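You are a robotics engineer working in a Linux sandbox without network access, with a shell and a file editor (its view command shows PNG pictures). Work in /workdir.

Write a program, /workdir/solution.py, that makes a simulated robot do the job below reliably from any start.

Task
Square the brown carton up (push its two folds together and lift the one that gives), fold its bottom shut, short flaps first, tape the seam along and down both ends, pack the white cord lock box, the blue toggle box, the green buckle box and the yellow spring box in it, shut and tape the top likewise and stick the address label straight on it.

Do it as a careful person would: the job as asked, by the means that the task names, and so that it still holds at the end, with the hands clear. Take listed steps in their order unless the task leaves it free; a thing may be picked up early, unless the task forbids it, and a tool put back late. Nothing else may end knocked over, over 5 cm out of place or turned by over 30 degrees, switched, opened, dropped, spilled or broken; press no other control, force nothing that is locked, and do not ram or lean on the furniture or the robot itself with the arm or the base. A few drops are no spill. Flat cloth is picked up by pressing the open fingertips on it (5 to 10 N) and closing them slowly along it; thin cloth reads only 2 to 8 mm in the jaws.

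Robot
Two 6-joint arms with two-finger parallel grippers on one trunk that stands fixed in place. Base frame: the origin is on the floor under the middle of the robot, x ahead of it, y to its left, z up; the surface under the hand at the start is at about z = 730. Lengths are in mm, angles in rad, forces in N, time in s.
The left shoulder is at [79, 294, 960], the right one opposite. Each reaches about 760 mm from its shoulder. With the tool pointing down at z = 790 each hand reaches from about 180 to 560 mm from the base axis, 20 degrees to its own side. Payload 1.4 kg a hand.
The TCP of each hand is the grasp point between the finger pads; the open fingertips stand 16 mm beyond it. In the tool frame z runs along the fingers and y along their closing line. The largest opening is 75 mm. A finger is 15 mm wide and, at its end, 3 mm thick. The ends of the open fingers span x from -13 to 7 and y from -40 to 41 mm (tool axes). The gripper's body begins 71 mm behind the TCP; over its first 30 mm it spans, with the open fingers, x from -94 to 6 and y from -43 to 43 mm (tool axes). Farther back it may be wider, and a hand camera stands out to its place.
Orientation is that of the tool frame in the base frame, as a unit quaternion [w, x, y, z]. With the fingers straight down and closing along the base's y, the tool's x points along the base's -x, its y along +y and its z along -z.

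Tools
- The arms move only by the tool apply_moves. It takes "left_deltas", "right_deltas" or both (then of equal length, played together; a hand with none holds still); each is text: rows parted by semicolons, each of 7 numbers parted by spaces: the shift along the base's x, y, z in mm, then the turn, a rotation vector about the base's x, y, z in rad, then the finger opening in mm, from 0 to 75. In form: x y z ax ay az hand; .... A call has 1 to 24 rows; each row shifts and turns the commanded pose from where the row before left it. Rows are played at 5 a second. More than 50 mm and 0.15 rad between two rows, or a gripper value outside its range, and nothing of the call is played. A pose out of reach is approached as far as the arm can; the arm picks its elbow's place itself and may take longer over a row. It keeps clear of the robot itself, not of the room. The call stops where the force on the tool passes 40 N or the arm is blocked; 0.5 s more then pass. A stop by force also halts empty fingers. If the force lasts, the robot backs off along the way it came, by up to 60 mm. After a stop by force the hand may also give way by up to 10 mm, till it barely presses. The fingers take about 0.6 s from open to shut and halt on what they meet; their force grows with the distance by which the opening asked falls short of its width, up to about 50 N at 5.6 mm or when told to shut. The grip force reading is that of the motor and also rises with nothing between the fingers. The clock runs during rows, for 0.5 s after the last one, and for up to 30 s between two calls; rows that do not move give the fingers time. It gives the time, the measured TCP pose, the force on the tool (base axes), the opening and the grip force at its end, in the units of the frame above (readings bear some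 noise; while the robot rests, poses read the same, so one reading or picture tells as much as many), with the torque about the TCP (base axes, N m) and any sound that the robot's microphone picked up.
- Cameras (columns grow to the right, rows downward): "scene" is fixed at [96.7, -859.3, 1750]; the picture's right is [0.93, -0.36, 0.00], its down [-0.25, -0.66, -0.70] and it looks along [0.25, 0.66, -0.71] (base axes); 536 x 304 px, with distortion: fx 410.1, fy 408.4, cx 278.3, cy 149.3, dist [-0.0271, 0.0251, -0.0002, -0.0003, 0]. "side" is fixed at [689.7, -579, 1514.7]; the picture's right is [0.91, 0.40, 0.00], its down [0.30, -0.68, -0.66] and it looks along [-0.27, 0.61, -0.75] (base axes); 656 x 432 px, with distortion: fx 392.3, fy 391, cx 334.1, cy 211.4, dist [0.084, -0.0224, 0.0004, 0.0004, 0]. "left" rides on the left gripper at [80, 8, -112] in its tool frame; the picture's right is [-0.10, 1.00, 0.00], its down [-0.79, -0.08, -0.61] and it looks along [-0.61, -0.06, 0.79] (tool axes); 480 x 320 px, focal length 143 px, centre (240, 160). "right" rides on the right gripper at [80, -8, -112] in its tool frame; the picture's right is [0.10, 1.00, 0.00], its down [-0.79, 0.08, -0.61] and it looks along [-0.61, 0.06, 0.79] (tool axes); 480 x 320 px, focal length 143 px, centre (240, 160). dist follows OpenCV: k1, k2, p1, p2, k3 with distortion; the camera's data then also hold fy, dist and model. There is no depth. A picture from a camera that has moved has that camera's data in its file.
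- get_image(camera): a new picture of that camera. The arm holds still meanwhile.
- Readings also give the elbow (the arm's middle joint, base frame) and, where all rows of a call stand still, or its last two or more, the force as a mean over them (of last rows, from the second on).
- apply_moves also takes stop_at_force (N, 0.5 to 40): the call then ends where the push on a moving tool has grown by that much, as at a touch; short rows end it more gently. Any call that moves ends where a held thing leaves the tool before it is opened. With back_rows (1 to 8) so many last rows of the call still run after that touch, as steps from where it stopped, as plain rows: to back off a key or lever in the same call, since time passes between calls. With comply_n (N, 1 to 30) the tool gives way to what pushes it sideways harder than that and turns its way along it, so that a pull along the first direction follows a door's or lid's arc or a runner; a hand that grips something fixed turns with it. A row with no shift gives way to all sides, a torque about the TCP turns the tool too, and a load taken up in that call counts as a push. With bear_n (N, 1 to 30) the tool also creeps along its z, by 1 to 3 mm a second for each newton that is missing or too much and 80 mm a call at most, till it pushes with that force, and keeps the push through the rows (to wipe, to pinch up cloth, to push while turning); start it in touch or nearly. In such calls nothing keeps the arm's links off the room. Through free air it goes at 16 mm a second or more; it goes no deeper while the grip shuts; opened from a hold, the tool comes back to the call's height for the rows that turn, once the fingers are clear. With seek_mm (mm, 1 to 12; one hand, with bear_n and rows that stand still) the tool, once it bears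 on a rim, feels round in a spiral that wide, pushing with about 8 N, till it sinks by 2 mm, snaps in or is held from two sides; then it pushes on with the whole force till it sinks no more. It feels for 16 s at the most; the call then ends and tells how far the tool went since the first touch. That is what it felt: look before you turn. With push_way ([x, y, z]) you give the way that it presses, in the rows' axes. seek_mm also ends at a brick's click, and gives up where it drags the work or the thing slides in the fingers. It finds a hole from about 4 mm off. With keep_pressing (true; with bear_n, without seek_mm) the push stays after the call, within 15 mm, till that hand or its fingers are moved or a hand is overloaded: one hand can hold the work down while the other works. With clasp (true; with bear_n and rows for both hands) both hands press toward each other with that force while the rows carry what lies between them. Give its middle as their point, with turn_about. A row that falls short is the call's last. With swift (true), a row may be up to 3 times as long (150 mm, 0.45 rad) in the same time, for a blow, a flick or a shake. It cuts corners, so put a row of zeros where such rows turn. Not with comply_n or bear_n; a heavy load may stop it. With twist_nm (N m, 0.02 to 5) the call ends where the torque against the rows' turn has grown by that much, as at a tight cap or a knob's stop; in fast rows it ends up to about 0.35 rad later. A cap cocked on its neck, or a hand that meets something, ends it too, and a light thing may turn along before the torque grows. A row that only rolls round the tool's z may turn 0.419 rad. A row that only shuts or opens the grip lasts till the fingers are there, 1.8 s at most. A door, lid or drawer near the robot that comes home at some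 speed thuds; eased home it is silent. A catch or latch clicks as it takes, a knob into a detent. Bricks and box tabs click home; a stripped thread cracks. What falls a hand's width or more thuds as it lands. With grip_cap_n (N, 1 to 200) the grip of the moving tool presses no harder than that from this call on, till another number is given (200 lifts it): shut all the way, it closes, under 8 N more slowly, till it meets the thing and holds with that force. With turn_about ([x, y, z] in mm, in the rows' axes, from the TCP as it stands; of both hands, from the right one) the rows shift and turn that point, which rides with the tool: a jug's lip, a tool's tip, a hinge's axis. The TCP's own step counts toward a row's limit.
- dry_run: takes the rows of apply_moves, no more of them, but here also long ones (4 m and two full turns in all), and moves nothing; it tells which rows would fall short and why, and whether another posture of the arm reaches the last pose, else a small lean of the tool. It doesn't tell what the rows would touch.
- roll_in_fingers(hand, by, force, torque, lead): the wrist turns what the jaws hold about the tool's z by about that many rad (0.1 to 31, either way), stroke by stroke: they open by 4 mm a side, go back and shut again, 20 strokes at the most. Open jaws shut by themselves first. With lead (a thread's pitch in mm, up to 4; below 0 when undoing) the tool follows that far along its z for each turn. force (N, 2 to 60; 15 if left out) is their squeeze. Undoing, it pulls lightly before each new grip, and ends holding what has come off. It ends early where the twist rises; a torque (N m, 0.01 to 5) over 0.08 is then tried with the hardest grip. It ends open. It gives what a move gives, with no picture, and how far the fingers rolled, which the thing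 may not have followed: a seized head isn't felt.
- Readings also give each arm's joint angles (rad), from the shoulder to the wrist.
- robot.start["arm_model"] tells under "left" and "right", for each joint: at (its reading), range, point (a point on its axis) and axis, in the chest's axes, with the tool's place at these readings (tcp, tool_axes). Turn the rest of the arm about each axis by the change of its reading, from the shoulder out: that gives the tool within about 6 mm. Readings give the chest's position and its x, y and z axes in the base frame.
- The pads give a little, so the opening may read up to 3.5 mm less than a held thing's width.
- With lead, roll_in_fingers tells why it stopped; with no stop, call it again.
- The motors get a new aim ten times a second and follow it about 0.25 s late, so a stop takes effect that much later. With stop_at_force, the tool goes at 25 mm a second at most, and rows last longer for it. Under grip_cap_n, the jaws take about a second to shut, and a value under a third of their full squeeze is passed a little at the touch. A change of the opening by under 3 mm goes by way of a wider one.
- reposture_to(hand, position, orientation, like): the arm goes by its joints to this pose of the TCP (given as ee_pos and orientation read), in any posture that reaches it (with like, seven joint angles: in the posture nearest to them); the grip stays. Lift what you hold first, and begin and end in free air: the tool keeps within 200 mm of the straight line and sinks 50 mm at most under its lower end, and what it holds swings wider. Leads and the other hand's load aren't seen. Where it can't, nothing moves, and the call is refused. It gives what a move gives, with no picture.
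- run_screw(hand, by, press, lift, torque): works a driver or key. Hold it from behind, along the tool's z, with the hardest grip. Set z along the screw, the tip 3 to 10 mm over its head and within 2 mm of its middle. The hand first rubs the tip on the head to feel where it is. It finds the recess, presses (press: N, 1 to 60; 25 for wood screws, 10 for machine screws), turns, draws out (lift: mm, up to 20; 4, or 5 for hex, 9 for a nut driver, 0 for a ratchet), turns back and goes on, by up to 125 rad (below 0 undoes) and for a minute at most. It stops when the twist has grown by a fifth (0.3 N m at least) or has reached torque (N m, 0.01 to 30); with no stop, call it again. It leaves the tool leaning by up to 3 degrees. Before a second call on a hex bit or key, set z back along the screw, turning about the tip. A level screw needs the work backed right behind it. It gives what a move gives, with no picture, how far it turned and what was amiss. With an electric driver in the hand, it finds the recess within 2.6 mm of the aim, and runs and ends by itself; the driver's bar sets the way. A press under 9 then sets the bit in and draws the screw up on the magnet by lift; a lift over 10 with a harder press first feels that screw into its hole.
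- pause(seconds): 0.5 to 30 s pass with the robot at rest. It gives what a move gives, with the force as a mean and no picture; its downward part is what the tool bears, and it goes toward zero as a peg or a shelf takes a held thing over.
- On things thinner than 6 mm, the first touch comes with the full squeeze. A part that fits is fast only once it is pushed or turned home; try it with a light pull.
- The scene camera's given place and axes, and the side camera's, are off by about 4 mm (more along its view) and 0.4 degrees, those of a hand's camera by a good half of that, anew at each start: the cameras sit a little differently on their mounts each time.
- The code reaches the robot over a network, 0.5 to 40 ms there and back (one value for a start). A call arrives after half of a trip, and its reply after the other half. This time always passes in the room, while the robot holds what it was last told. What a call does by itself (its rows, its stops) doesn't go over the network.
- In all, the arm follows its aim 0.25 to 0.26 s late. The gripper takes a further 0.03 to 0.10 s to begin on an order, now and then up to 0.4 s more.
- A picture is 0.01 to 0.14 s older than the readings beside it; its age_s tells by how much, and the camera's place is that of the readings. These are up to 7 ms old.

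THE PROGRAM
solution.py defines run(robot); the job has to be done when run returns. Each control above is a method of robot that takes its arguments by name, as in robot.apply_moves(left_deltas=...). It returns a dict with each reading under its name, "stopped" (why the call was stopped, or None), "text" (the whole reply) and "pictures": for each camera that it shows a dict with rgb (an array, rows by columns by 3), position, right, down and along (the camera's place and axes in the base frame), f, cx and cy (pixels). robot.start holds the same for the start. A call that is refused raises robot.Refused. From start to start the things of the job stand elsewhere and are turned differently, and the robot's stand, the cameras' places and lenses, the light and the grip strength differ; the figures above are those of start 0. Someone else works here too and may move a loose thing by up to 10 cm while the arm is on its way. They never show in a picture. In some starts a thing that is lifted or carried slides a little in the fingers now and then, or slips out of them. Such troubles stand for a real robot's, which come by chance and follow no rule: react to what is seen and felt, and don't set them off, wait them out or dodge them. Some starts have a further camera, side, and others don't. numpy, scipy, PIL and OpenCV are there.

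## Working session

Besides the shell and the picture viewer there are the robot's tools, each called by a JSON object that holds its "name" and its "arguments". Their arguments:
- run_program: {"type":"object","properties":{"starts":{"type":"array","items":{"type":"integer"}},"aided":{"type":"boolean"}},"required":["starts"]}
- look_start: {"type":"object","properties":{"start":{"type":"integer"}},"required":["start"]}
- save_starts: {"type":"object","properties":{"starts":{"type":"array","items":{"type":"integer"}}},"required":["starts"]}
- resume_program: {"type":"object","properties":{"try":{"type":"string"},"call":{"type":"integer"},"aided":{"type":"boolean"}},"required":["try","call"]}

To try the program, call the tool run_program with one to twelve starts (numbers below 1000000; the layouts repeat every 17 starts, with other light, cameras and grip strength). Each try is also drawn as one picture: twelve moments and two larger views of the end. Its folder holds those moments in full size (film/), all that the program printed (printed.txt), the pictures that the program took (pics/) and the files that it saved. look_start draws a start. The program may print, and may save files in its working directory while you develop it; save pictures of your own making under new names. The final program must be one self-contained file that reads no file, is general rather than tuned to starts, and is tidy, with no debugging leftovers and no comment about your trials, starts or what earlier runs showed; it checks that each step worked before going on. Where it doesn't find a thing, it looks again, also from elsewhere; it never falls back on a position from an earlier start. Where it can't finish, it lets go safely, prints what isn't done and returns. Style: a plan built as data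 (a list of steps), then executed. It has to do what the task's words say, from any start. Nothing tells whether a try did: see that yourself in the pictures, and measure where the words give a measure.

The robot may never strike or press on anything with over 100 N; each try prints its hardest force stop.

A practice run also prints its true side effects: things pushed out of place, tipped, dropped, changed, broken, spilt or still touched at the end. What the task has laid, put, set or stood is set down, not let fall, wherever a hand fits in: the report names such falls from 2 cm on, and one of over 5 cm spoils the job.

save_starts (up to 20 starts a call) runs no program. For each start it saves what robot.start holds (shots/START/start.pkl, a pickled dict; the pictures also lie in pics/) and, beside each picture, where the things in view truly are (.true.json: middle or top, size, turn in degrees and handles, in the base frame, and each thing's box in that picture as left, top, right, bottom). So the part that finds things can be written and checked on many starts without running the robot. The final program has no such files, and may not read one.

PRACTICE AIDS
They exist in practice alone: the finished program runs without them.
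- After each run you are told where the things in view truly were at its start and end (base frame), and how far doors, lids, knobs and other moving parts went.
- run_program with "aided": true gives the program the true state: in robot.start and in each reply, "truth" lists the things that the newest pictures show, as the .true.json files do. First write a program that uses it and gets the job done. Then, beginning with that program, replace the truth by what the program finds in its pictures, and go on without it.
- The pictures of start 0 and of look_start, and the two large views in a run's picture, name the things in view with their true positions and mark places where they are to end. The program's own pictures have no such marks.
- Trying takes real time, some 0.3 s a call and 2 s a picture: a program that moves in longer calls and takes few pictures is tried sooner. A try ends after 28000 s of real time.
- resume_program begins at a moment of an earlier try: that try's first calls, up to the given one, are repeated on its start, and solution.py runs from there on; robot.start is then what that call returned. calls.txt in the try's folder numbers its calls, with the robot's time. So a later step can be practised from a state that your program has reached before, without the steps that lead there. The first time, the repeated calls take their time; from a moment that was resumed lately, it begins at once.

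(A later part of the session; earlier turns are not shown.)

View /workdir/v/m.png

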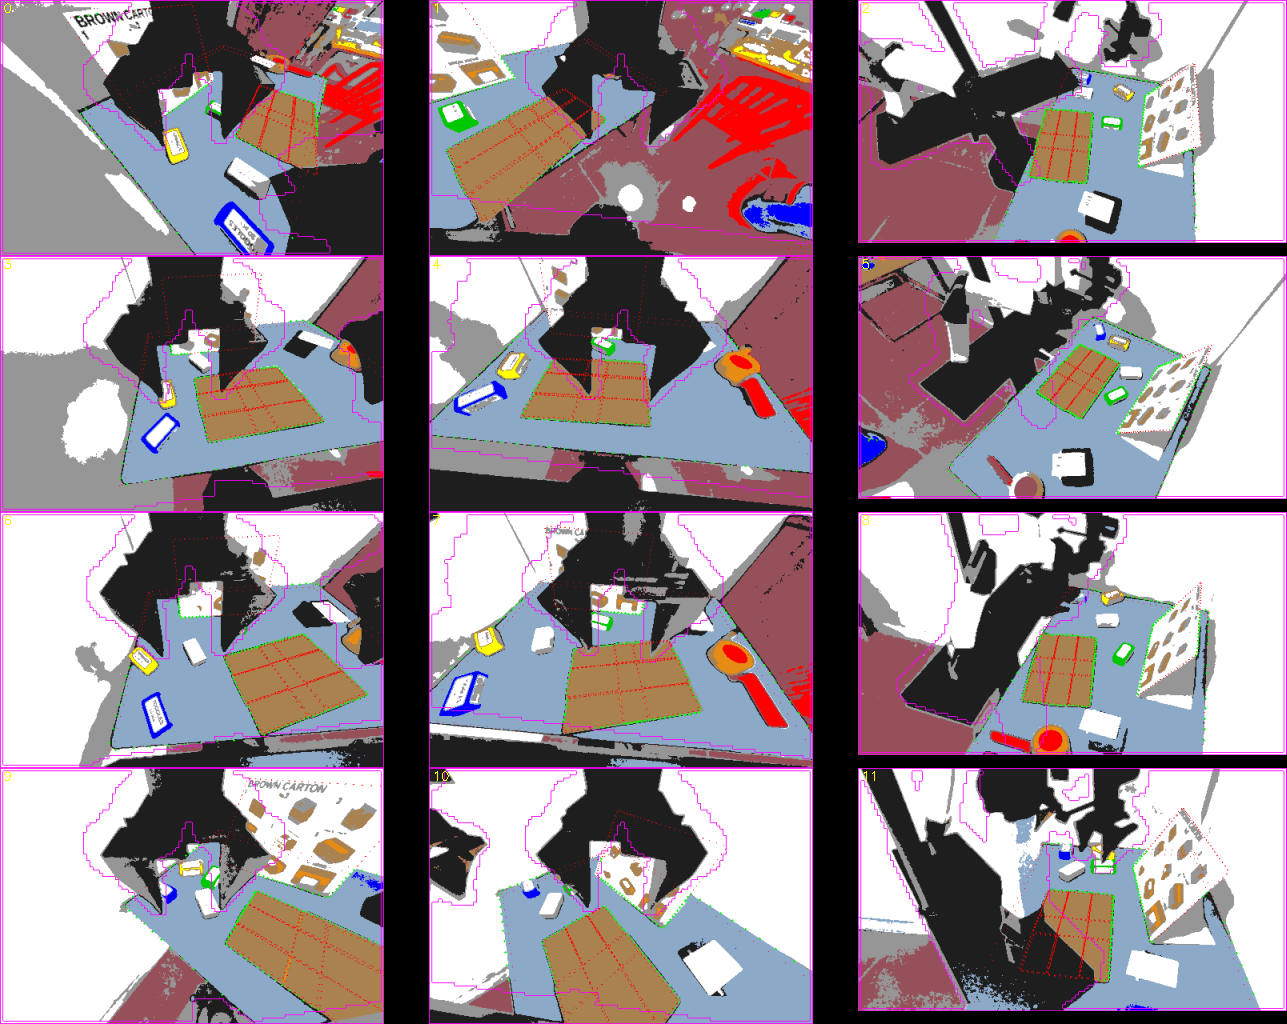

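```bash
cd /workdir && ls -la . src tools && wc -l src/*.py
```

```text
.:
total 80
drwxr-xr-x 10 agent agent  4096 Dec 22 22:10 .
drwxr-xr-x 22 root  root   4096 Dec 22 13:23 ..
drwxr-xr-x  2 agent agent  4096 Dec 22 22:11 __pycache__
-rw-r--r--  1 agent agent  7867 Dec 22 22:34 dev.py
-rw-r--r--  1 agent agent 12701 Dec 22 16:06 lib0.py
drwxr-xr-x  2 agent agent  4096 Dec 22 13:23 pics
drwxr-xr-x 76 agent agent  4096 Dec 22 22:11 runs
drwxr-xr-x 36 agent agent  4096 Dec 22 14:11 shots
-rw-r--r--  1 agent agent   130 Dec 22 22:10 solution.py
drwxr-xr-x  2 agent agent  4096 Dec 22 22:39 src
drwxr-xr-x  3 agent agent  4096 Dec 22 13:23 start0
drwxr-xr-x  3 agent agent  4096 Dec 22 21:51 tools
drwxr-xr-x  2 agent agent  4096 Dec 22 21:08 v

src:
total 124
drwxr-xr-x  2 agent agent  4096 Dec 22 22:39 .
drwxr-xr-x 10 agent agent  4096 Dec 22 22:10 ..
-rw-r--r--  1 agent agent  6585 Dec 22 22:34 a_base.py
-rw-r--r--  1 agent agent  8420 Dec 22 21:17 b_arm.py
-rw-r--r--  1 agent agent 11475 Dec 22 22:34 c_things.py
-rw-r--r--  1 agent agent 12575 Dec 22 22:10 d_motion.py
-rw-r--r--  1 agent agent 12436 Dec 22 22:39 e_vision.py
-rw-r--r--  1 agent agent 21569 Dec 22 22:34 f_holds.py
-rw-r--r--  1 agent agent  5304 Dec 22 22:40 g_sight.py
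-rw-r--r--  1 agent agent 20128 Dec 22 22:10 h_steps.py

tools:
total 120
drwxr-xr-x  3 agent agent 4096 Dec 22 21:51 .
drwxr-xr-x 10 agent agent 4096 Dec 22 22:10 ..
drwxr-xr-x  2 agent agent 4096 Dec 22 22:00 __pycache__
-rw-r--r--  1 agent agent 2704 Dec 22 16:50 ba.py
-rw-r--r--  1 agent agent 2348 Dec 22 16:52 ba2.py
-rw-r--r--  1 agent agent 1352 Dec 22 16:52 ba3.py
-rw-r--r--  1 agent agent 2406 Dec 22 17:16 ba4.py
-rw-r--r--  1 agent agent 2491 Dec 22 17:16 ba5.py
-rw-r--r--  1 agent agent 1345 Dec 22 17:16 ba6.py
-rw-r--r--  1 agent agent 1758 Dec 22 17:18 ba7.py
-rw-r--r--  1 agent agent  533 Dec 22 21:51 bv.py
-rw-r--r--  1 agent agent 1115 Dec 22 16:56 cal4.py
lrwxrwxrwx  1 agent agent    9 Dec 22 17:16 dev.py -> ../dev.py
-rw-r--r--  1 agent agent 1608 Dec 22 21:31 fake.py
-rw-r--r--  1 agent agent 2040 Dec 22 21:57 full4.py
-rw-r--r--  1 agent agent 1637 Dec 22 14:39 lay.py
-rw-r--r--  1 agent agent  795 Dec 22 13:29 mont.py
-rw-r--r--  1 agent agent 1205 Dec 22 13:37 pv.py
-rw-r--r--  1 agent agent 1155 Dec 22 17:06 ray.py
-rw-r--r--  1 agent agent  649 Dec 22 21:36 s10.py
-rw-r--r--  1 agent agent  829 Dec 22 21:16 s11.py
-rw-r--r--  1 agent agent  784 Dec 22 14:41 s2.py
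-rw-r--r--  1 agent agent 1641 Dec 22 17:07 s3.py
-rw-r--r--  1 agent agent 1327 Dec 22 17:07 s4.py
-rw-r--r--  1 agent agent 1387 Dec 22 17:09 s5.py
-rw-r--r--  1 agent agent  784 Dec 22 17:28 s6.py
-rw-r--r--  1 agent agent  357 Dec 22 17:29 s7.py
-rw-r--r--  1 agent agent  916 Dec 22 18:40 s8.py
-rw-r--r--  1 agent agent  745 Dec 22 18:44 s9.py
-rw-r--r--  1 agent agent  876 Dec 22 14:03 srch.py
-rw-r--r--  1 agent agent  485 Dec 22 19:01 t1.py
  209 src/a_base.py
  157 src/b_arm.py
  244 src/c_things.py
  253 src/d_motion.py
  223 src/e_vision.py
  371 src/f_holds.py
  104 src/g_sight.py
  395 src/h_steps.py
 1956 total
```

```bash
cd /workdir && cat src/a_base.py src/b_arm.py
```

```text
"""Erect, tape, pack, close and label a carton with two arms.

The job is the list PLAN at the end of this file. Every step looks at what it is
about to touch, picks hand poses that the arms can reach without hitting anything,
moves, and looks again to see that it worked.

Lengths are in mm, forces in N. Poses are 4 x 4 matrices in the base frame. Angles
are in degrees, except joint angles and rotation vectors, which are in radians.
"""
import collections
import copy
import functools
import itertools

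import cv2
import numpy as np
from numpy.linalg import inv, norm
from scipy.sparse import csgraph
from scipy.spatial.transform import Rotation

X, Y, Z = np.eye(3)
HANDS = ("left", "right")
OTHER = {"left": "right", "right": "left"}
SIGN = {"left": -1, "right": 1}


class Trouble(Exception):
    """Something did not go as it should."""


class NoWay(Trouble):
    """An arm cannot get to a pose."""


# ---------------------------------------------------------------------------
# Geometry
# ---------------------------------------------------------------------------

def vec(*values):
    return np.array(values, float)


def unit(v):
    return v / np.maximum(norm(v, axis=-1, keepdims=True), 1e-12)


def sin(angle):
    return np.sin(np.radians(angle))


def cos(angle):
    return np.cos(np.radians(angle))


def wrap(angle, period=360):
    return (angle + period / 2) % period - period / 2


def heading(angle):
    return vec(cos(angle), sin(angle), 0)


def azimuth(v):
    return np.degrees(np.arctan2(v[..., 1], v[..., 0]))


def shift(x=0, y=0, z=0):
    """Translation; the arguments may be arrays."""
    offset = np.stack(np.broadcast_arrays(x, y, z), -1)
    pose = np.zeros(offset.shape[:-1] + (4, 4)) + np.eye(4)
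    pose[..., :3, 3] = offset
    return pose


def turn(axis, angle):
    """Rotation about "x", "y" or "z"; the angle may be an array."""
    i, j = {"x": (1, 2), "y": (2, 0), "z": (0, 1)}[axis]
    pose = np.zeros(np.shape(angle) + (4, 4)) + np.eye(4)
    pose[..., i, i] = pose[..., j, j] = cos(angle)
    pose[..., j, i] = sin(angle)
    pose[..., i, j] = -pose[..., j, i]
    return pose


def spot(x, y, z, yaw):
    return shift(x, y, z) @ turn("z", yaw)


def twist(six):
    """Pose made of a shift and a rotation vector."""
    pose = shift(*six[:3])
    pose[:3, :3] = Rotation.from_rotvec(six[3:6]).as_matrix()
    return pose


def rotation_vector(matrix):
    return Rotation.from_matrix(matrix[..., :3, :3]).as_rotvec()


def origin(pose):
    return pose[..., :3, 3]


def yaw_of(pose):
    return azimuth(pose[..., :3, 0])


def carry(pose, points):
    """Points (..., n, 3) given in a frame, expressed outside it."""
    return points @ np.swapaxes(pose[..., :3, :3], -1, -2) + pose[..., None, :3, 3]


def point_of(pose, x=0, y=0, z=0):
    return pose[..., :3, :3] @ vec(x, y, z) + origin(pose)


def moved(pose, offset):
    return shift(*np.moveaxis(np.asarray(offset, float), -1, 0)) @ pose


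def blend(a, b, share):
    """The pose that lies this share of the way from a to b."""
    step = inv(a) @ b
    return a @ twist(share * np.r_[origin(step), rotation_vector(step)])


def apart(a, b):
    """Distance and angle between two poses."""
    step = inv(a) @ b
    return norm(origin(step)), np.degrees(norm(rotation_vector(step)))


def pointing(direction, lean, roll=0):
    """Tool orientation: fingers down, then swung by lean toward an azimuth."""
    return turn("z", direction) @ turn("y", 180 - np.asarray(lean)) @ turn("z", roll)


def combinations(*values):
    """All combinations of the given values, as one flat array for each."""
    return [grid.ravel().astype(float) for grid in np.meshgrid(*values, indexing="ij")]


def block(low, high, pose=np.eye(4)):
    """A cuboid between two corners, as (pose of its middle, half sizes)."""
    low, high = vec(*low), vec(*high)
    return pose @ shift(*(low + high) / 2), abs(high - low) / 2


def disc(middle, radius, low, high):
    """An upright cylinder, made of cuboids."""
    long, wide = 0.995 * radius, radius * sin(10)
    return [block((-long, -wide, low), (long, wide, high), spot(*middle, a)) for a in range(0, 180, 20)]


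def ring(half_x, half_y, z, count=5):
    """Points round a level rectangle."""
    x, y = combinations(*[np.linspace(-1, 1, count)] * 2)
    return np.c_[half_x * x, half_y * y, z + 0 * x][np.maximum(abs(x), abs(y)) == 1]


@functools.lru_cache(None)
def cuboid_edges(half):
    pairs = []
    for k in np.flatnonzero(np.array(half) > 4):
        count = min(round(half[k] / 7), 24)
        points = np.roll(combinations((2 * np.arange(count) + 1) / count - 1, (-1, 1), (-1, 1)), k, 0).T * half
        pairs.append(np.stack([points, points + np.eye(3)[k]], 1))
    return np.concatenate(pairs)


def edge_points(blocks):
    """Points along the edges of cuboids, each paired with the point 1 mm farther along."""
    return np.concatenate([carry(pose, cuboid_edges(tuple(half))) for pose, half in blocks])


def free_length(eye, rays, blocks):
    """How far unit rays get before they meet one of the cuboids."""
    length = np.full(len(rays), np.inf)
    for pose, half in blocks:
        start, way = (eye - origin(pose)) @ pose[:3, :3], pose[:3, :3].T @ rays.T + 1e-9
        a, b = (half - start)[:, None] / way, (-half - start)[:, None] / way
        enter, leave = np.minimum(a, b).max(0), np.maximum(a, b).min(0)
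        length = np.where((0 < enter) & (enter < leave), np.minimum(length, enter), length)
    return length


def block_distance(points, blocks):
    """Signed distance from each point to the nearest of the cuboids."""
    flat = points.reshape(-1, 3).T.astype(np.float32)
    nearest = np.full(flat.shape[1], 1e3, np.float32)
    for pose, half in blocks:
        back = inv(pose).astype(np.float32)
        beyond = abs(back[:3, :3] @ flat + back[:3, 3:]) - half[:, None].astype(np.float32)
        outside = np.sqrt((np.maximum(beyond, 0) ** 2).sum(0))
        nearest = np.minimum(nearest, outside + np.minimum(beyond.max(0), 0))
    return nearest.reshape(points.shape[:-1])


def ball_distance(a, b):
    """Least gap between two sets of balls, each given as (..., n, [x, y, z, radius])."""
    p, q = a[..., :3], b[..., :3]
    squared = (p * p).sum(-1)[..., None] + (q * q).sum(-1)[..., None, :] \
        - 2 * p @ np.swapaxes(q, -1, -2)
    return (np.sqrt(abs(squared)) - a[..., 3:] - b[..., None, :, 3]).min((-1, -2))


def carry_balls(pose, balls):
    centres = carry(pose, balls[..., :3])
    return np.concatenate([centres, np.zeros_like(centres[..., :1]) + balls[..., 3:]], -1)


# ---------------------------------------------------------------------------
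# The arms: kinematics, softness and bulk
# ---------------------------------------------------------------------------

ARM_BASE = {"left": shift(60, 300, 960), "right": shift(60, -300, 960)}
LINKS = np.array([[0, 0, 0], [20, 0, 0], [0, 0, 264], [-60, 0, 245], [0, 0, 74], [0, 0, 0]], float)
JOINT_AXES = "zyyyxz"
WRIST_TO_TCP = vec(44, 0, 166.4)
JOINT_LOW = vec(-2.52, -1.48, 0.09, -1.48, 0.09, -2.0)
JOINT_HIGH = vec(2.96, 2.0, 2.99, 1.48, 3.05, 2.0)
STIFFNESS = vec(80, 80, 80, 10, 10, 10)                 # N m / rad, of the motors
FLEX = vec(0.6, 0.55, 0.65, 5.5, 9.9, 8.0) * 1e-3       # rad / N m, not in the readings
PLAY = vec(0, 0, 0, 1.5, 1.4, 1.3) * 1e-3               # rad, taken up under load
SWING_PLAY = 2.65e-3                                    # rad that the first joint trails
DRAG = vec(5, 10, 10, 8.5, 9, 8) * 1e-3                 # rad that friction holds back
SLACK, SLACK_PER_NEWTON = 22, 4.8                       # mm that the tool may trail its command
TIP = 16                                                # fingertips beyond the TCP
TIP_CORNERS = np.array([[x, y, TIP] for x in (-11, 5) for y in (-3, 3)], float)
SHUT_FINGERS = np.array([[x, side * np.interp(z, (-42, -15, TIP), (20, 8, 3)), z]
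                         for z in range(TIP, -41, -4) for side in (-1, 1)
                         for x in (6, np.interp(z, (-40, 0, TIP), (-58, -18, -12)))])
OPEN = 75

# The bulk of an arm as balls: x, y, z, radius.
LINK_BALLS = {
    1: [[0, 0, z, 42] for z in (0, 66, 132, 198, 264)],
    2: [[-35, 0, 15, 44]] + [[-60, 0, z, 37] for z in (50, 100, 150, 200)],
    3: [[0, 0, 0, 40], [0, 0, 38, 34], [0, 0, 74, 35], [-45, 0, 74, 35], [-72, 0, 74, 35]],
}
PALM_BALLS = ([[x, y, -80, 19] for x in (-76, -44, -10) for y in (-26, 26)]
              + [[-44, 0, -105, 32], [-44, 0, -135, 32], [-78, 0, -100, 18]]
              + [[x, 0, -124, 9] for x in (0, 20, 40, 60)] + [[86, 0, -122, 22]])
FINGER_BALLS = ([[x, 17, -62, 17] for x in (-80, -56, -32, -7)]
                + [[x, 9, -40, 13] for x in (-52, -28, -4)]
                + [[x, 5, -20, 9] for x in (-30, -15, 0)]
                + [[x, 3, -3, 6] for x in (-15, 1)] + [[x, 1.5, 12, 4] for x in (-8, 2)])
BODY_BALLS = sum(map(len, LINK_BALLS.values())) + len(PALM_BALLS) + 2 * (len(FINGER_BALLS) - 4)

# Where the tool is to be, its opening, and the force that it is to exert at a point of its own.
Aim = collections.namedtuple("Aim", "pose gap force at", defaults=(0, np.zeros(3), vec(0, 0, TIP)))


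def hand_balls(gap):
    """The balls of a hand in the tool frame; the fingertips come last."""
    fingers = [[x, side * (y + gap / 2), z, r] for x, y, z, r in FINGER_BALLS for side in (-1, 1)]
    return np.array(PALM_BALLS + fingers, float)


class Arm:
    def __init__(self, hand):
        self.hand = hand
        self.signs = np.where([1, 0, 0, 0, 1, 1], SIGN[hand], 1)
        self.base = ARM_BASE[hand]          # where the arm truly stands
        self.offset = np.zeros(6)           # true joint angles less their readings
        self.mount = None                   # the camera in the tool frame
        self.reading = None
        self.command = None                 # the pose that the robot was last told
        self.sure = False                   # whether that pose is known exactly
        self.lead = np.zeros(6)             # how far the command runs ahead, against friction
        self.aim = Aim(None, OPEN)
        self.held = None                    # a Thing whose pose is in the tool frame

    def frames(self, q):
        """The frames of the six links and of the tool."""
        angles = np.degrees(q - vec(0, 0, 0, 0, np.pi / 2, 0)) * self.signs
        frames = [self.base]
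        for k, axis in enumerate(JOINT_AXES):
            link = turn(axis, angles[..., k])
            link[..., :3, 3] = LINKS[k]
            frames.append(frames[-1] @ link)
        return frames[1:] + [frames[-1] @ shift(*WRIST_TO_TCP)]

    def tool(self, q):
        return self.frames(q)[-1]

    def told(self, q):
        """The pose that the robot, with its own model, takes these joint angles for."""
        q = np.clip(q, JOINT_LOW + 0.005, JOINT_HIGH - 0.005)
        return ARM_BASE[self.hand] @ inv(self.base) @ self.tool(q)

    def solve(self, pose):
        """Joint angles for tool poses, and how far (rad) they are from any limit."""
        pose = inv(self.base) @ pose
        wrist = point_of(pose, *-WRIST_TO_TCP)
        swing = azimuth(wrist)
        local = turn("z", -swing) @ pose
        pitch = (np.arctan2(local[..., 0, 2], local[..., 2, 2]) + 0.5) % (2 * np.pi) - 0.5
        out = norm(wrist[..., :2], axis=-1) - LINKS[1, 0] - LINKS[4, 2] * np.sin(pitch)
        up = wrist[..., 2] - LINKS[4, 2] * np.cos(pitch)
        span, upper, fore = np.hypot(out, up), norm(LINKS[2]), norm(LINKS[3])
        bend = np.arccos(np.clip((span ** 2 - upper ** 2 - fore ** 2) / (2 * upper * fore), -1, 1))
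        shoulder = np.arctan2(out, up) - np.arctan2(fore * np.sin(bend), upper + fore * np.cos(bend))
        elbow = bend - np.arctan2(LINKS[3, 0], LINKS[3, 2])
        q = self.signs * np.stack([np.radians(swing), shoulder, elbow, pitch - shoulder - elbow,
                                   -np.arcsin(np.clip(local[..., 1, 2], -1, 1)),
                                   np.arctan2(local[..., 1, 0], local[..., 1, 1])], -1)
        q[..., 4] += np.pi / 2
        spare = np.minimum(q - self.offset - JOINT_LOW, JOINT_HIGH - q + self.offset).min(-1)
        return q, np.minimum(spare, (upper + fore - span - 6) / 200)

    def torques(self, frames, point, force, joints=6):
        """Torques (N m) that a force at a point of the arm puts on its first joints."""
        axes = np.stack([frames[k][..., :3, "xyz".index(a)] for k, a in enumerate(JOINT_AXES)], -2)
        levers = point[..., None, :] - np.stack([origin(frame) for frame in frames[:6]], -2)
        moments = np.cross(levers, force[..., None, :])
        return (axes * moments).sum(-1) * self.signs * (np.arange(6) < joints) / 1000

    def load(self, frames, aim):
        """Torques from the push and from what the hand holds."""
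        torque = self.torques(frames, point_of(frames[6], *aim.at), -aim.force)
        if self.held:
            middle = point_of(frames[6] @ self.held.pose, *self.held.middle)
            torque = torque + self.torques(frames, middle, -self.held.weight * Z)
        return torque

    def give(self, frames, load=0):
        """How far the joints give beyond their readings, under weight and load."""
        torque = (load + self.torques(frames, point_of(frames[6], -40, 0, -100), -9 * Z)
                  + self.torques(frames, origin(frames[3]), -10 * Z, 3)
                  + self.torques(frames, origin(frames[2]), -12 * Z, 2))
        return FLEX * torque + PLAY * np.tanh(torque / 0.03)

    def angles(self):
        """The true joint angles."""
        q = self.reading + self.offset
        frames = self.frames(q)
        q[0] -= SWING_PLAY * np.clip(2 * self.lead[0] / DRAG[0], -1, 1)
        return q + self.give(frames, self.load(frames, self.aim))

    def pose(self):
        return self.tool(self.angles())

    def hardest(self, poses, way, at=TIP * Z):
        """The hardest push in a direction at which the robot does not yet report a blocked arm."""
        q = self.solve(poses)[0]
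        frames = self.frames(q)
        yielded = self.tool(q + self.torques(frames, point_of(frames[6], *at), way) / STIFFNESS)
        return SLACK / np.maximum(norm(origin(yielded - frames[6]), axis=-1) - SLACK_PER_NEWTON, 0.5)

    def settings(self, aim):
        """For an aim: what the joints will read, and what they must be told."""
        q = self.solve(aim.pose)[0]
        frames = self.frames(q)
        load = self.load(frames, aim)
        reading = q - self.offset - self.give(frames, load)
        return reading, reading - load / STIFFNESS

    def balls(self, q, gap, held=None):
        """The bulk of the arm, the hand and what it holds, in this order."""
        frames = self.frames(q)
        parts = [carry_balls(frames[k], np.array(balls, float)) for k, balls in LINK_BALLS.items()]
        parts.append(carry_balls(frames[6], hand_balls(gap)))
        if held:
            parts.append(carry_balls(frames[6] @ held.pose, held.balls))
        return np.concatenate(parts, -2)
```

```bash
cd /workdir && cat src/c_things.py
```

```text
# ---------------------------------------------------------------------------
# The things of the job, as the program knows them
# ---------------------------------------------------------------------------

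TABLE = 730
TABLE_HALF, TABLE_EDGE = (355, 528), 25
ROBOT_BODY = [block((-80, -425, 820), (182, 425, 893)), block((-68, -33, 893), (-2, 33, 1700)),
              block((-25, -75, 0), (125, 75, 820))]

CARD = 3.5
HALF_LENGTH, HALF_WIDTH = 110, 75           # inside the carton
LONG_HINGE, SHORT_HINGE = 45.5, 42          # creases, from the carton's middle
FLAP = 76
END, TOP = HALF_LENGTH + CARD, LONG_HINGE + CARD / 2
SHORT_SIDES, LONG_SIDES = (0, 2), (1, 3)    # side k of the carton faces 90 k degrees

BOX_HALF = vec(47.5, 25, 18)
BOXES = ("white cord lock box", "blue toggle box", "green buckle box", "yellow spring box")

ROLLER, ROLLER_RADIUS = vec(141, -51, 0), 12.5
ROLL, ROLL_RADIUS = vec(36, 8, 0), 55
LABEL_HALF, FEEDER_HEIGHT = vec(57, 38, 0.3), 75

# Colours as logarithms of red / green, blue / green and of the brightness against the table's.
PALETTE = {"table": (-0.18, 0.14, -0.1), "card": (0.18, -0.3, -0.2), "tape": (0.34, -0.62, -0.15),
           "red": (0.85, -0.1, -0.7), "yellow": (0.08, -0.62, 0.2), "green": (-0.32, -0.24, 0),
           "blue": (-0.34, 0.27, 0), "white": (0, -0.02, 0.5), "grey": (0.01, -0.04, -0.1),
           "dark": (-0.04, 0.04, -0.65), "floor": (0.35, -0.04, -0.4)}
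CARTON_COLOURS = ("card", "tape")
NOT_TABLE = tuple(colour for colour in PALETTE if colour not in ("table", "blue"))


class Thing:
    """A rigid thing, described in its own frame.

    shape: cuboids to keep clear of. balls: its bulk when carried. patches: (colours, cuboids)
    whose outlines show in a picture. marks: (colours, points) by which it is searched for.
    """

    def __init__(self, pose, shape, balls=(), weight=0, middle=(0, 0, 0), patches=(), marks=()):
        self.pose, self.shape, self.patches, self.own_marks = pose, shape, patches, marks
        self.balls, self.weight, self.middle = np.array(balls, float), weight, vec(*middle)

    def looks(self):
        return [(colours, [(self.pose @ pose, half) for pose, half in blocks])
                for colours, blocks in self.patches]

    def marks(self):
        return [(colours, carry(self.pose, points)) for colours, points in self.own_marks]

    def spread(self):
        """How far each of the values of varied may go, for a thing that rests on the table."""
        upright = abs(self.pose[2, :3]).round()
        return np.r_[40 * (1 - upright), 0.3 * upright]

    def varied(self, values):
        return self.at(self.pose @ twist(values))

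    def variants(self):
        """The states in which the thing may be found."""
        return [self]

    def blocks(self):
        return [(self.pose @ pose, half) for pose, half in self.shape]

    def points(self, spacing=30):
        """Points spread through the thing."""
        grids = [combinations(*(np.linspace(-h, h, int(2 * h / spacing) + 2) for h in half))
                 for _, half in self.blocks()]
        return np.vstack([carry(pose, np.transpose(grid)) for (pose, _), grid in zip(self.blocks(), grids)])

    def at(self, pose, **changes):
        """A copy that stands elsewhere."""
        twin = copy.copy(self)
        vars(twin).update(changes, pose=pose)
        return twin


class Carton(Thing):
    """x runs along the seam and z along the creases between the walls.

    skew is 0 when it is square and -90 when it lies flat. flaps[0] are the four
    flaps at the +z end and flaps[1] the others, each 0 when straight and 90 when shut.
    """

    def __init__(self, pose, skew):
        super().__init__(pose, [], weight=1)
        self.skew, self.flaps = skew, np.zeros((2, 4))

    def wall(self, side):
        """Frame in the middle of a wall, x pointing outward."""
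        facing, lean = self.pose @ turn("z", 180 * (side // 2)), turn("z", -self.skew)
        if side in SHORT_SIDES:
            return facing @ shift(HALF_LENGTH) @ lean @ shift(CARD / 2)
        return facing @ shift(*point_of(lean, y=HALF_WIDTH)) @ turn("z", 90) @ shift(CARD / 2)

    def flap(self, side, angle, end=0):
        """Frame in the middle of a flap's crease: z along the flap, x out of its outer face."""
        height = SHORT_HINGE if side in SHORT_SIDES else LONG_HINGE
        return self.wall(side) @ turn("x", 180 * end) @ shift(z=height) @ turn("y", -angle)

    def blocks(self):
        plates = []
        for side in range(4):
            short = side in SHORT_SIDES
            wide, high = (HALF_WIDTH, SHORT_HINGE) if short else (HALF_LENGTH, LONG_HINGE)
            plates.append((self.wall(side), vec(CARD / 2, wide, high)))
            for end in np.flatnonzero(~np.isnan(self.flaps[:, side])):
                plates.append((self.flap(side, self.flaps[end, side], end) @ shift(z=FLAP / 2),
                               vec(CARD / 2, wide - (3.5 if short else 2), FLAP / 2)))
        return plates

    def looks(self):
        return [(CARTON_COLOURS, self.blocks())]

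    def marks(self):
        corners = np.transpose(combinations((0,), (-0.9, 0.9), (-0.8, 0.8)))
        return [(CARTON_COLOURS, np.vstack([carry(pose, corners * half) for pose, half in self.blocks()]))]

    def lies(self):
        return abs(self.pose[2, 2]) < 0.5

    def spread(self):
        skew, flap = (0, 0) if self.skew < -87 else (15, 3) if self.lies() else (3, 10)
        return np.r_[super().spread(), skew, flap * (self.flaps[0] < 85)]

    def varied(self, values):
        twin = self.at(self.pose @ twist(values)).folded(dict(enumerate(self.flaps[0] + values[7:])))
        skew = self.skew + values[6]
        return twin.opened(skew + 90) if self.lies() else twin.at(twin.pose, skew=skew)

    def variants(self):
        if self.lies() and self.flaps.max() < 40:
            states = [self.opened(angle) for angle in (2, 22, 45, 70, 90, 110)]
        else:
            states = [self.folded({1: near, 3: far}) for near, far in ((0, 0), (0, 53), (53, 0), (53, 53), (90, 90))
                      if not self.lies()]
        return [self] + states + [rested(self.at(self.pose @ turn("x", tumble))).upright()
                                  for tumble in (-90, 90) if self.skew > -30]

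    def folded(self, changes):
        """A copy with some of the upper flaps at other angles, or left out (nan)."""
        flaps = self.flaps.copy()
        for side, angle in changes.items():
            flaps[0, side] = angle
        return self.at(self.pose, flaps=flaps)

    def folding(self, side):
        """The carton with all the space that a flap sweeps as it is shut, and a little more."""
        own = self.at(np.eye(4))
        swept = [block((-10, -HALF_LENGTH - 4, 0), (10, HALF_LENGTH + 4, FLAP + 6), own.flap(side, angle))
                 for angle in (20, 40, 60, 80)]
        return Thing(self.pose, own.blocks() + swept)

    def shut(self):
        return self.folded(dict.fromkeys(range(4), 90))

    def opened(self, angle):
        """A copy, lying on wall 3 as this one does, with the short walls raised to an angle."""
        twin = self.at(self.pose, skew=angle - 90)
        return twin.at(self.wall(3) @ inv(twin.wall(3)) @ twin.pose)

    def upright(self):
        """The same carton, described so that z does not point down nor x to the right."""
        if self.pose[2, 2] < -0.5:
            return self.at(self.pose @ turn("x", 180), skew=-self.skew, flaps=self.flaps[::-1, [0, 3, 2, 1]]).upright()
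        if self.pose[2, 2] > 0.5 and self.pose[1, 0] < 0:
            return self.at(self.pose @ turn("z", 180), flaps=np.roll(self.flaps, 2, 1))
        return self


def rested(thing, above=0):
    """The thing lowered or raised till it stands on the table."""
    lowest = min(origin(pose)[2] - abs(pose[2, :3]) @ half for pose, half in thing.blocks())
    return thing.at(moved(thing.pose, (TABLE + above - lowest) * Z))


def make_flat_carton():
    return rested(Carton(turn("x", 90), 0).opened(2))


def make_box(colour):
    shape, sticker = [block(-BOX_HALF, BOX_HALF)], [block((-39, -18, 17.5), (39, 18, 18))]
    patches = [(("white", "grey"), shape)] if colour == "white" else [((colour, "white"), shape), (("white",), sticker)]
    marks = [((colour,), ring(43, 21, 18)), (("white",), ring(28, 10, 18)), (("table",), ring(70, 48, 18))]
    balls = [[x, y, 0, 19] for x in (-32, -11, 11, 32) for y in (-9, 9)]
    return rested(Thing(np.eye(4), shape, balls, 1, patches=patches, marks=marks))


def make_gun():
    """x runs from the handle to the head, z is up when it lies on the table."""
    handle = block((-153, -28, -17), (-33, -6, 17))
    shape = [block((-155, -29, -17), (-20, -5, 17)), block((-20, -48, -29), (92, 64, 29)),
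             block((80, -65, -29), (155, -15, 29))]
    balls = ([[x, -17, 0, 19] for x in (-140, -115, -90, -65, -40)]
             + [[*(ROLL + 28 * heading(a)), 33] for a in range(0, 360, 60)]
             + [[x, y, z, 16] for x, y in ((100, -35), (122, -36), (140, -50)) for z in (-14, 14)])
    patches = [(("red",), [handle]), (("tape",), disc(ROLL, ROLL_RADIUS, -24, 24)),
               (("red",), disc(ROLL, 37, 24, 25)), (("tape", "dark"), disc(ROLLER, ROLLER_RADIUS, -25, 25))]
    circle = np.array([heading(a) for a in range(0, 360, 30)])
    marks = [(("red",), ring(50, 0, 18) + vec(-93, -17, 0)), (("red",), ROLL + 25 * circle + 18 * Z),
             (("tape",), ROLL + 47 * circle + 18 * Z)]
    return rested(Thing(np.eye(4), shape, balls, 4.5, (22, 0, 0), patches, marks))


def make_label():
    """The label as it lies on the feeder, from which it sticks out toward -x."""
    shape = [block(-LABEL_HALF, LABEL_HALF)]
    balls = [[x, y, 0, 8] for x in (-50, -25, 0, 25, 50) for y in (-32, 0, 32)]
    rim = ring(72, 49, 0, 7)
    return Thing(shift(z=TABLE + FEEDER_HEIGHT), shape, balls, patches=[(("white",), shape)],
                 marks=[(("white",), ring(50, 31, 0)), (("dark",), rim[rim[:, 0] > -10])])


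def make_feeder(label_pose):
    return Thing(label_pose, [block((-32, -58, -FEEDER_HEIGHT), (84, 58, -1))])


def make_stand():
    """The instruction card; the frame is on the table under the middle of its lower edge."""
    card = [block((0, -210, 0), (2, 210, 304), turn("y", 30))]
    face, around = carry(turn("y", 30), np.transpose(combinations((0,), range(-195, 196, 65), (20, 70, 150)))), \
        ring(30, 235, 0, 7)
    return Thing(shift(z=TABLE), [block((0, -212, 0), (195, 212, 6)), block((-4, -212, 0), (20, 212, 312), turn("y", 30))],
                 patches=[(("white", "grey"), card)],
                 marks=[(("white", "grey", "card", "tape"), face), (("table",), around[around[:, 0] < 30])])


def make_table():
    """The frame is in the middle of the top, x pointing to its far edge."""
    x, y = TABLE_HALF
    return Thing(shift(z=TABLE), [block((-x, -y, -40), (x, y, 0))],
                 patches=[(("table", "blue"), [block((-x, -y, -TABLE_EDGE), (x, y, 0))])],
                 marks=[(("table",), ring(x - 35, y - 35, 0, 12)), (NOT_TABLE, ring(x + 35, y + 35, 0, 12))])


def make_room(table_pose):
    """The walls behind and left of the table, and the sideboard on its right."""
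    x, y = TABLE_HALF
    return Thing(table_pose, [block((-1000, y + 20, -700), (x, y + 300, 900)),
                              block((x, -y, -700), (x + 300, y, 900)),
                              block((200 - x, -y - 400, -700), (x, -y - 30, 320))])
```

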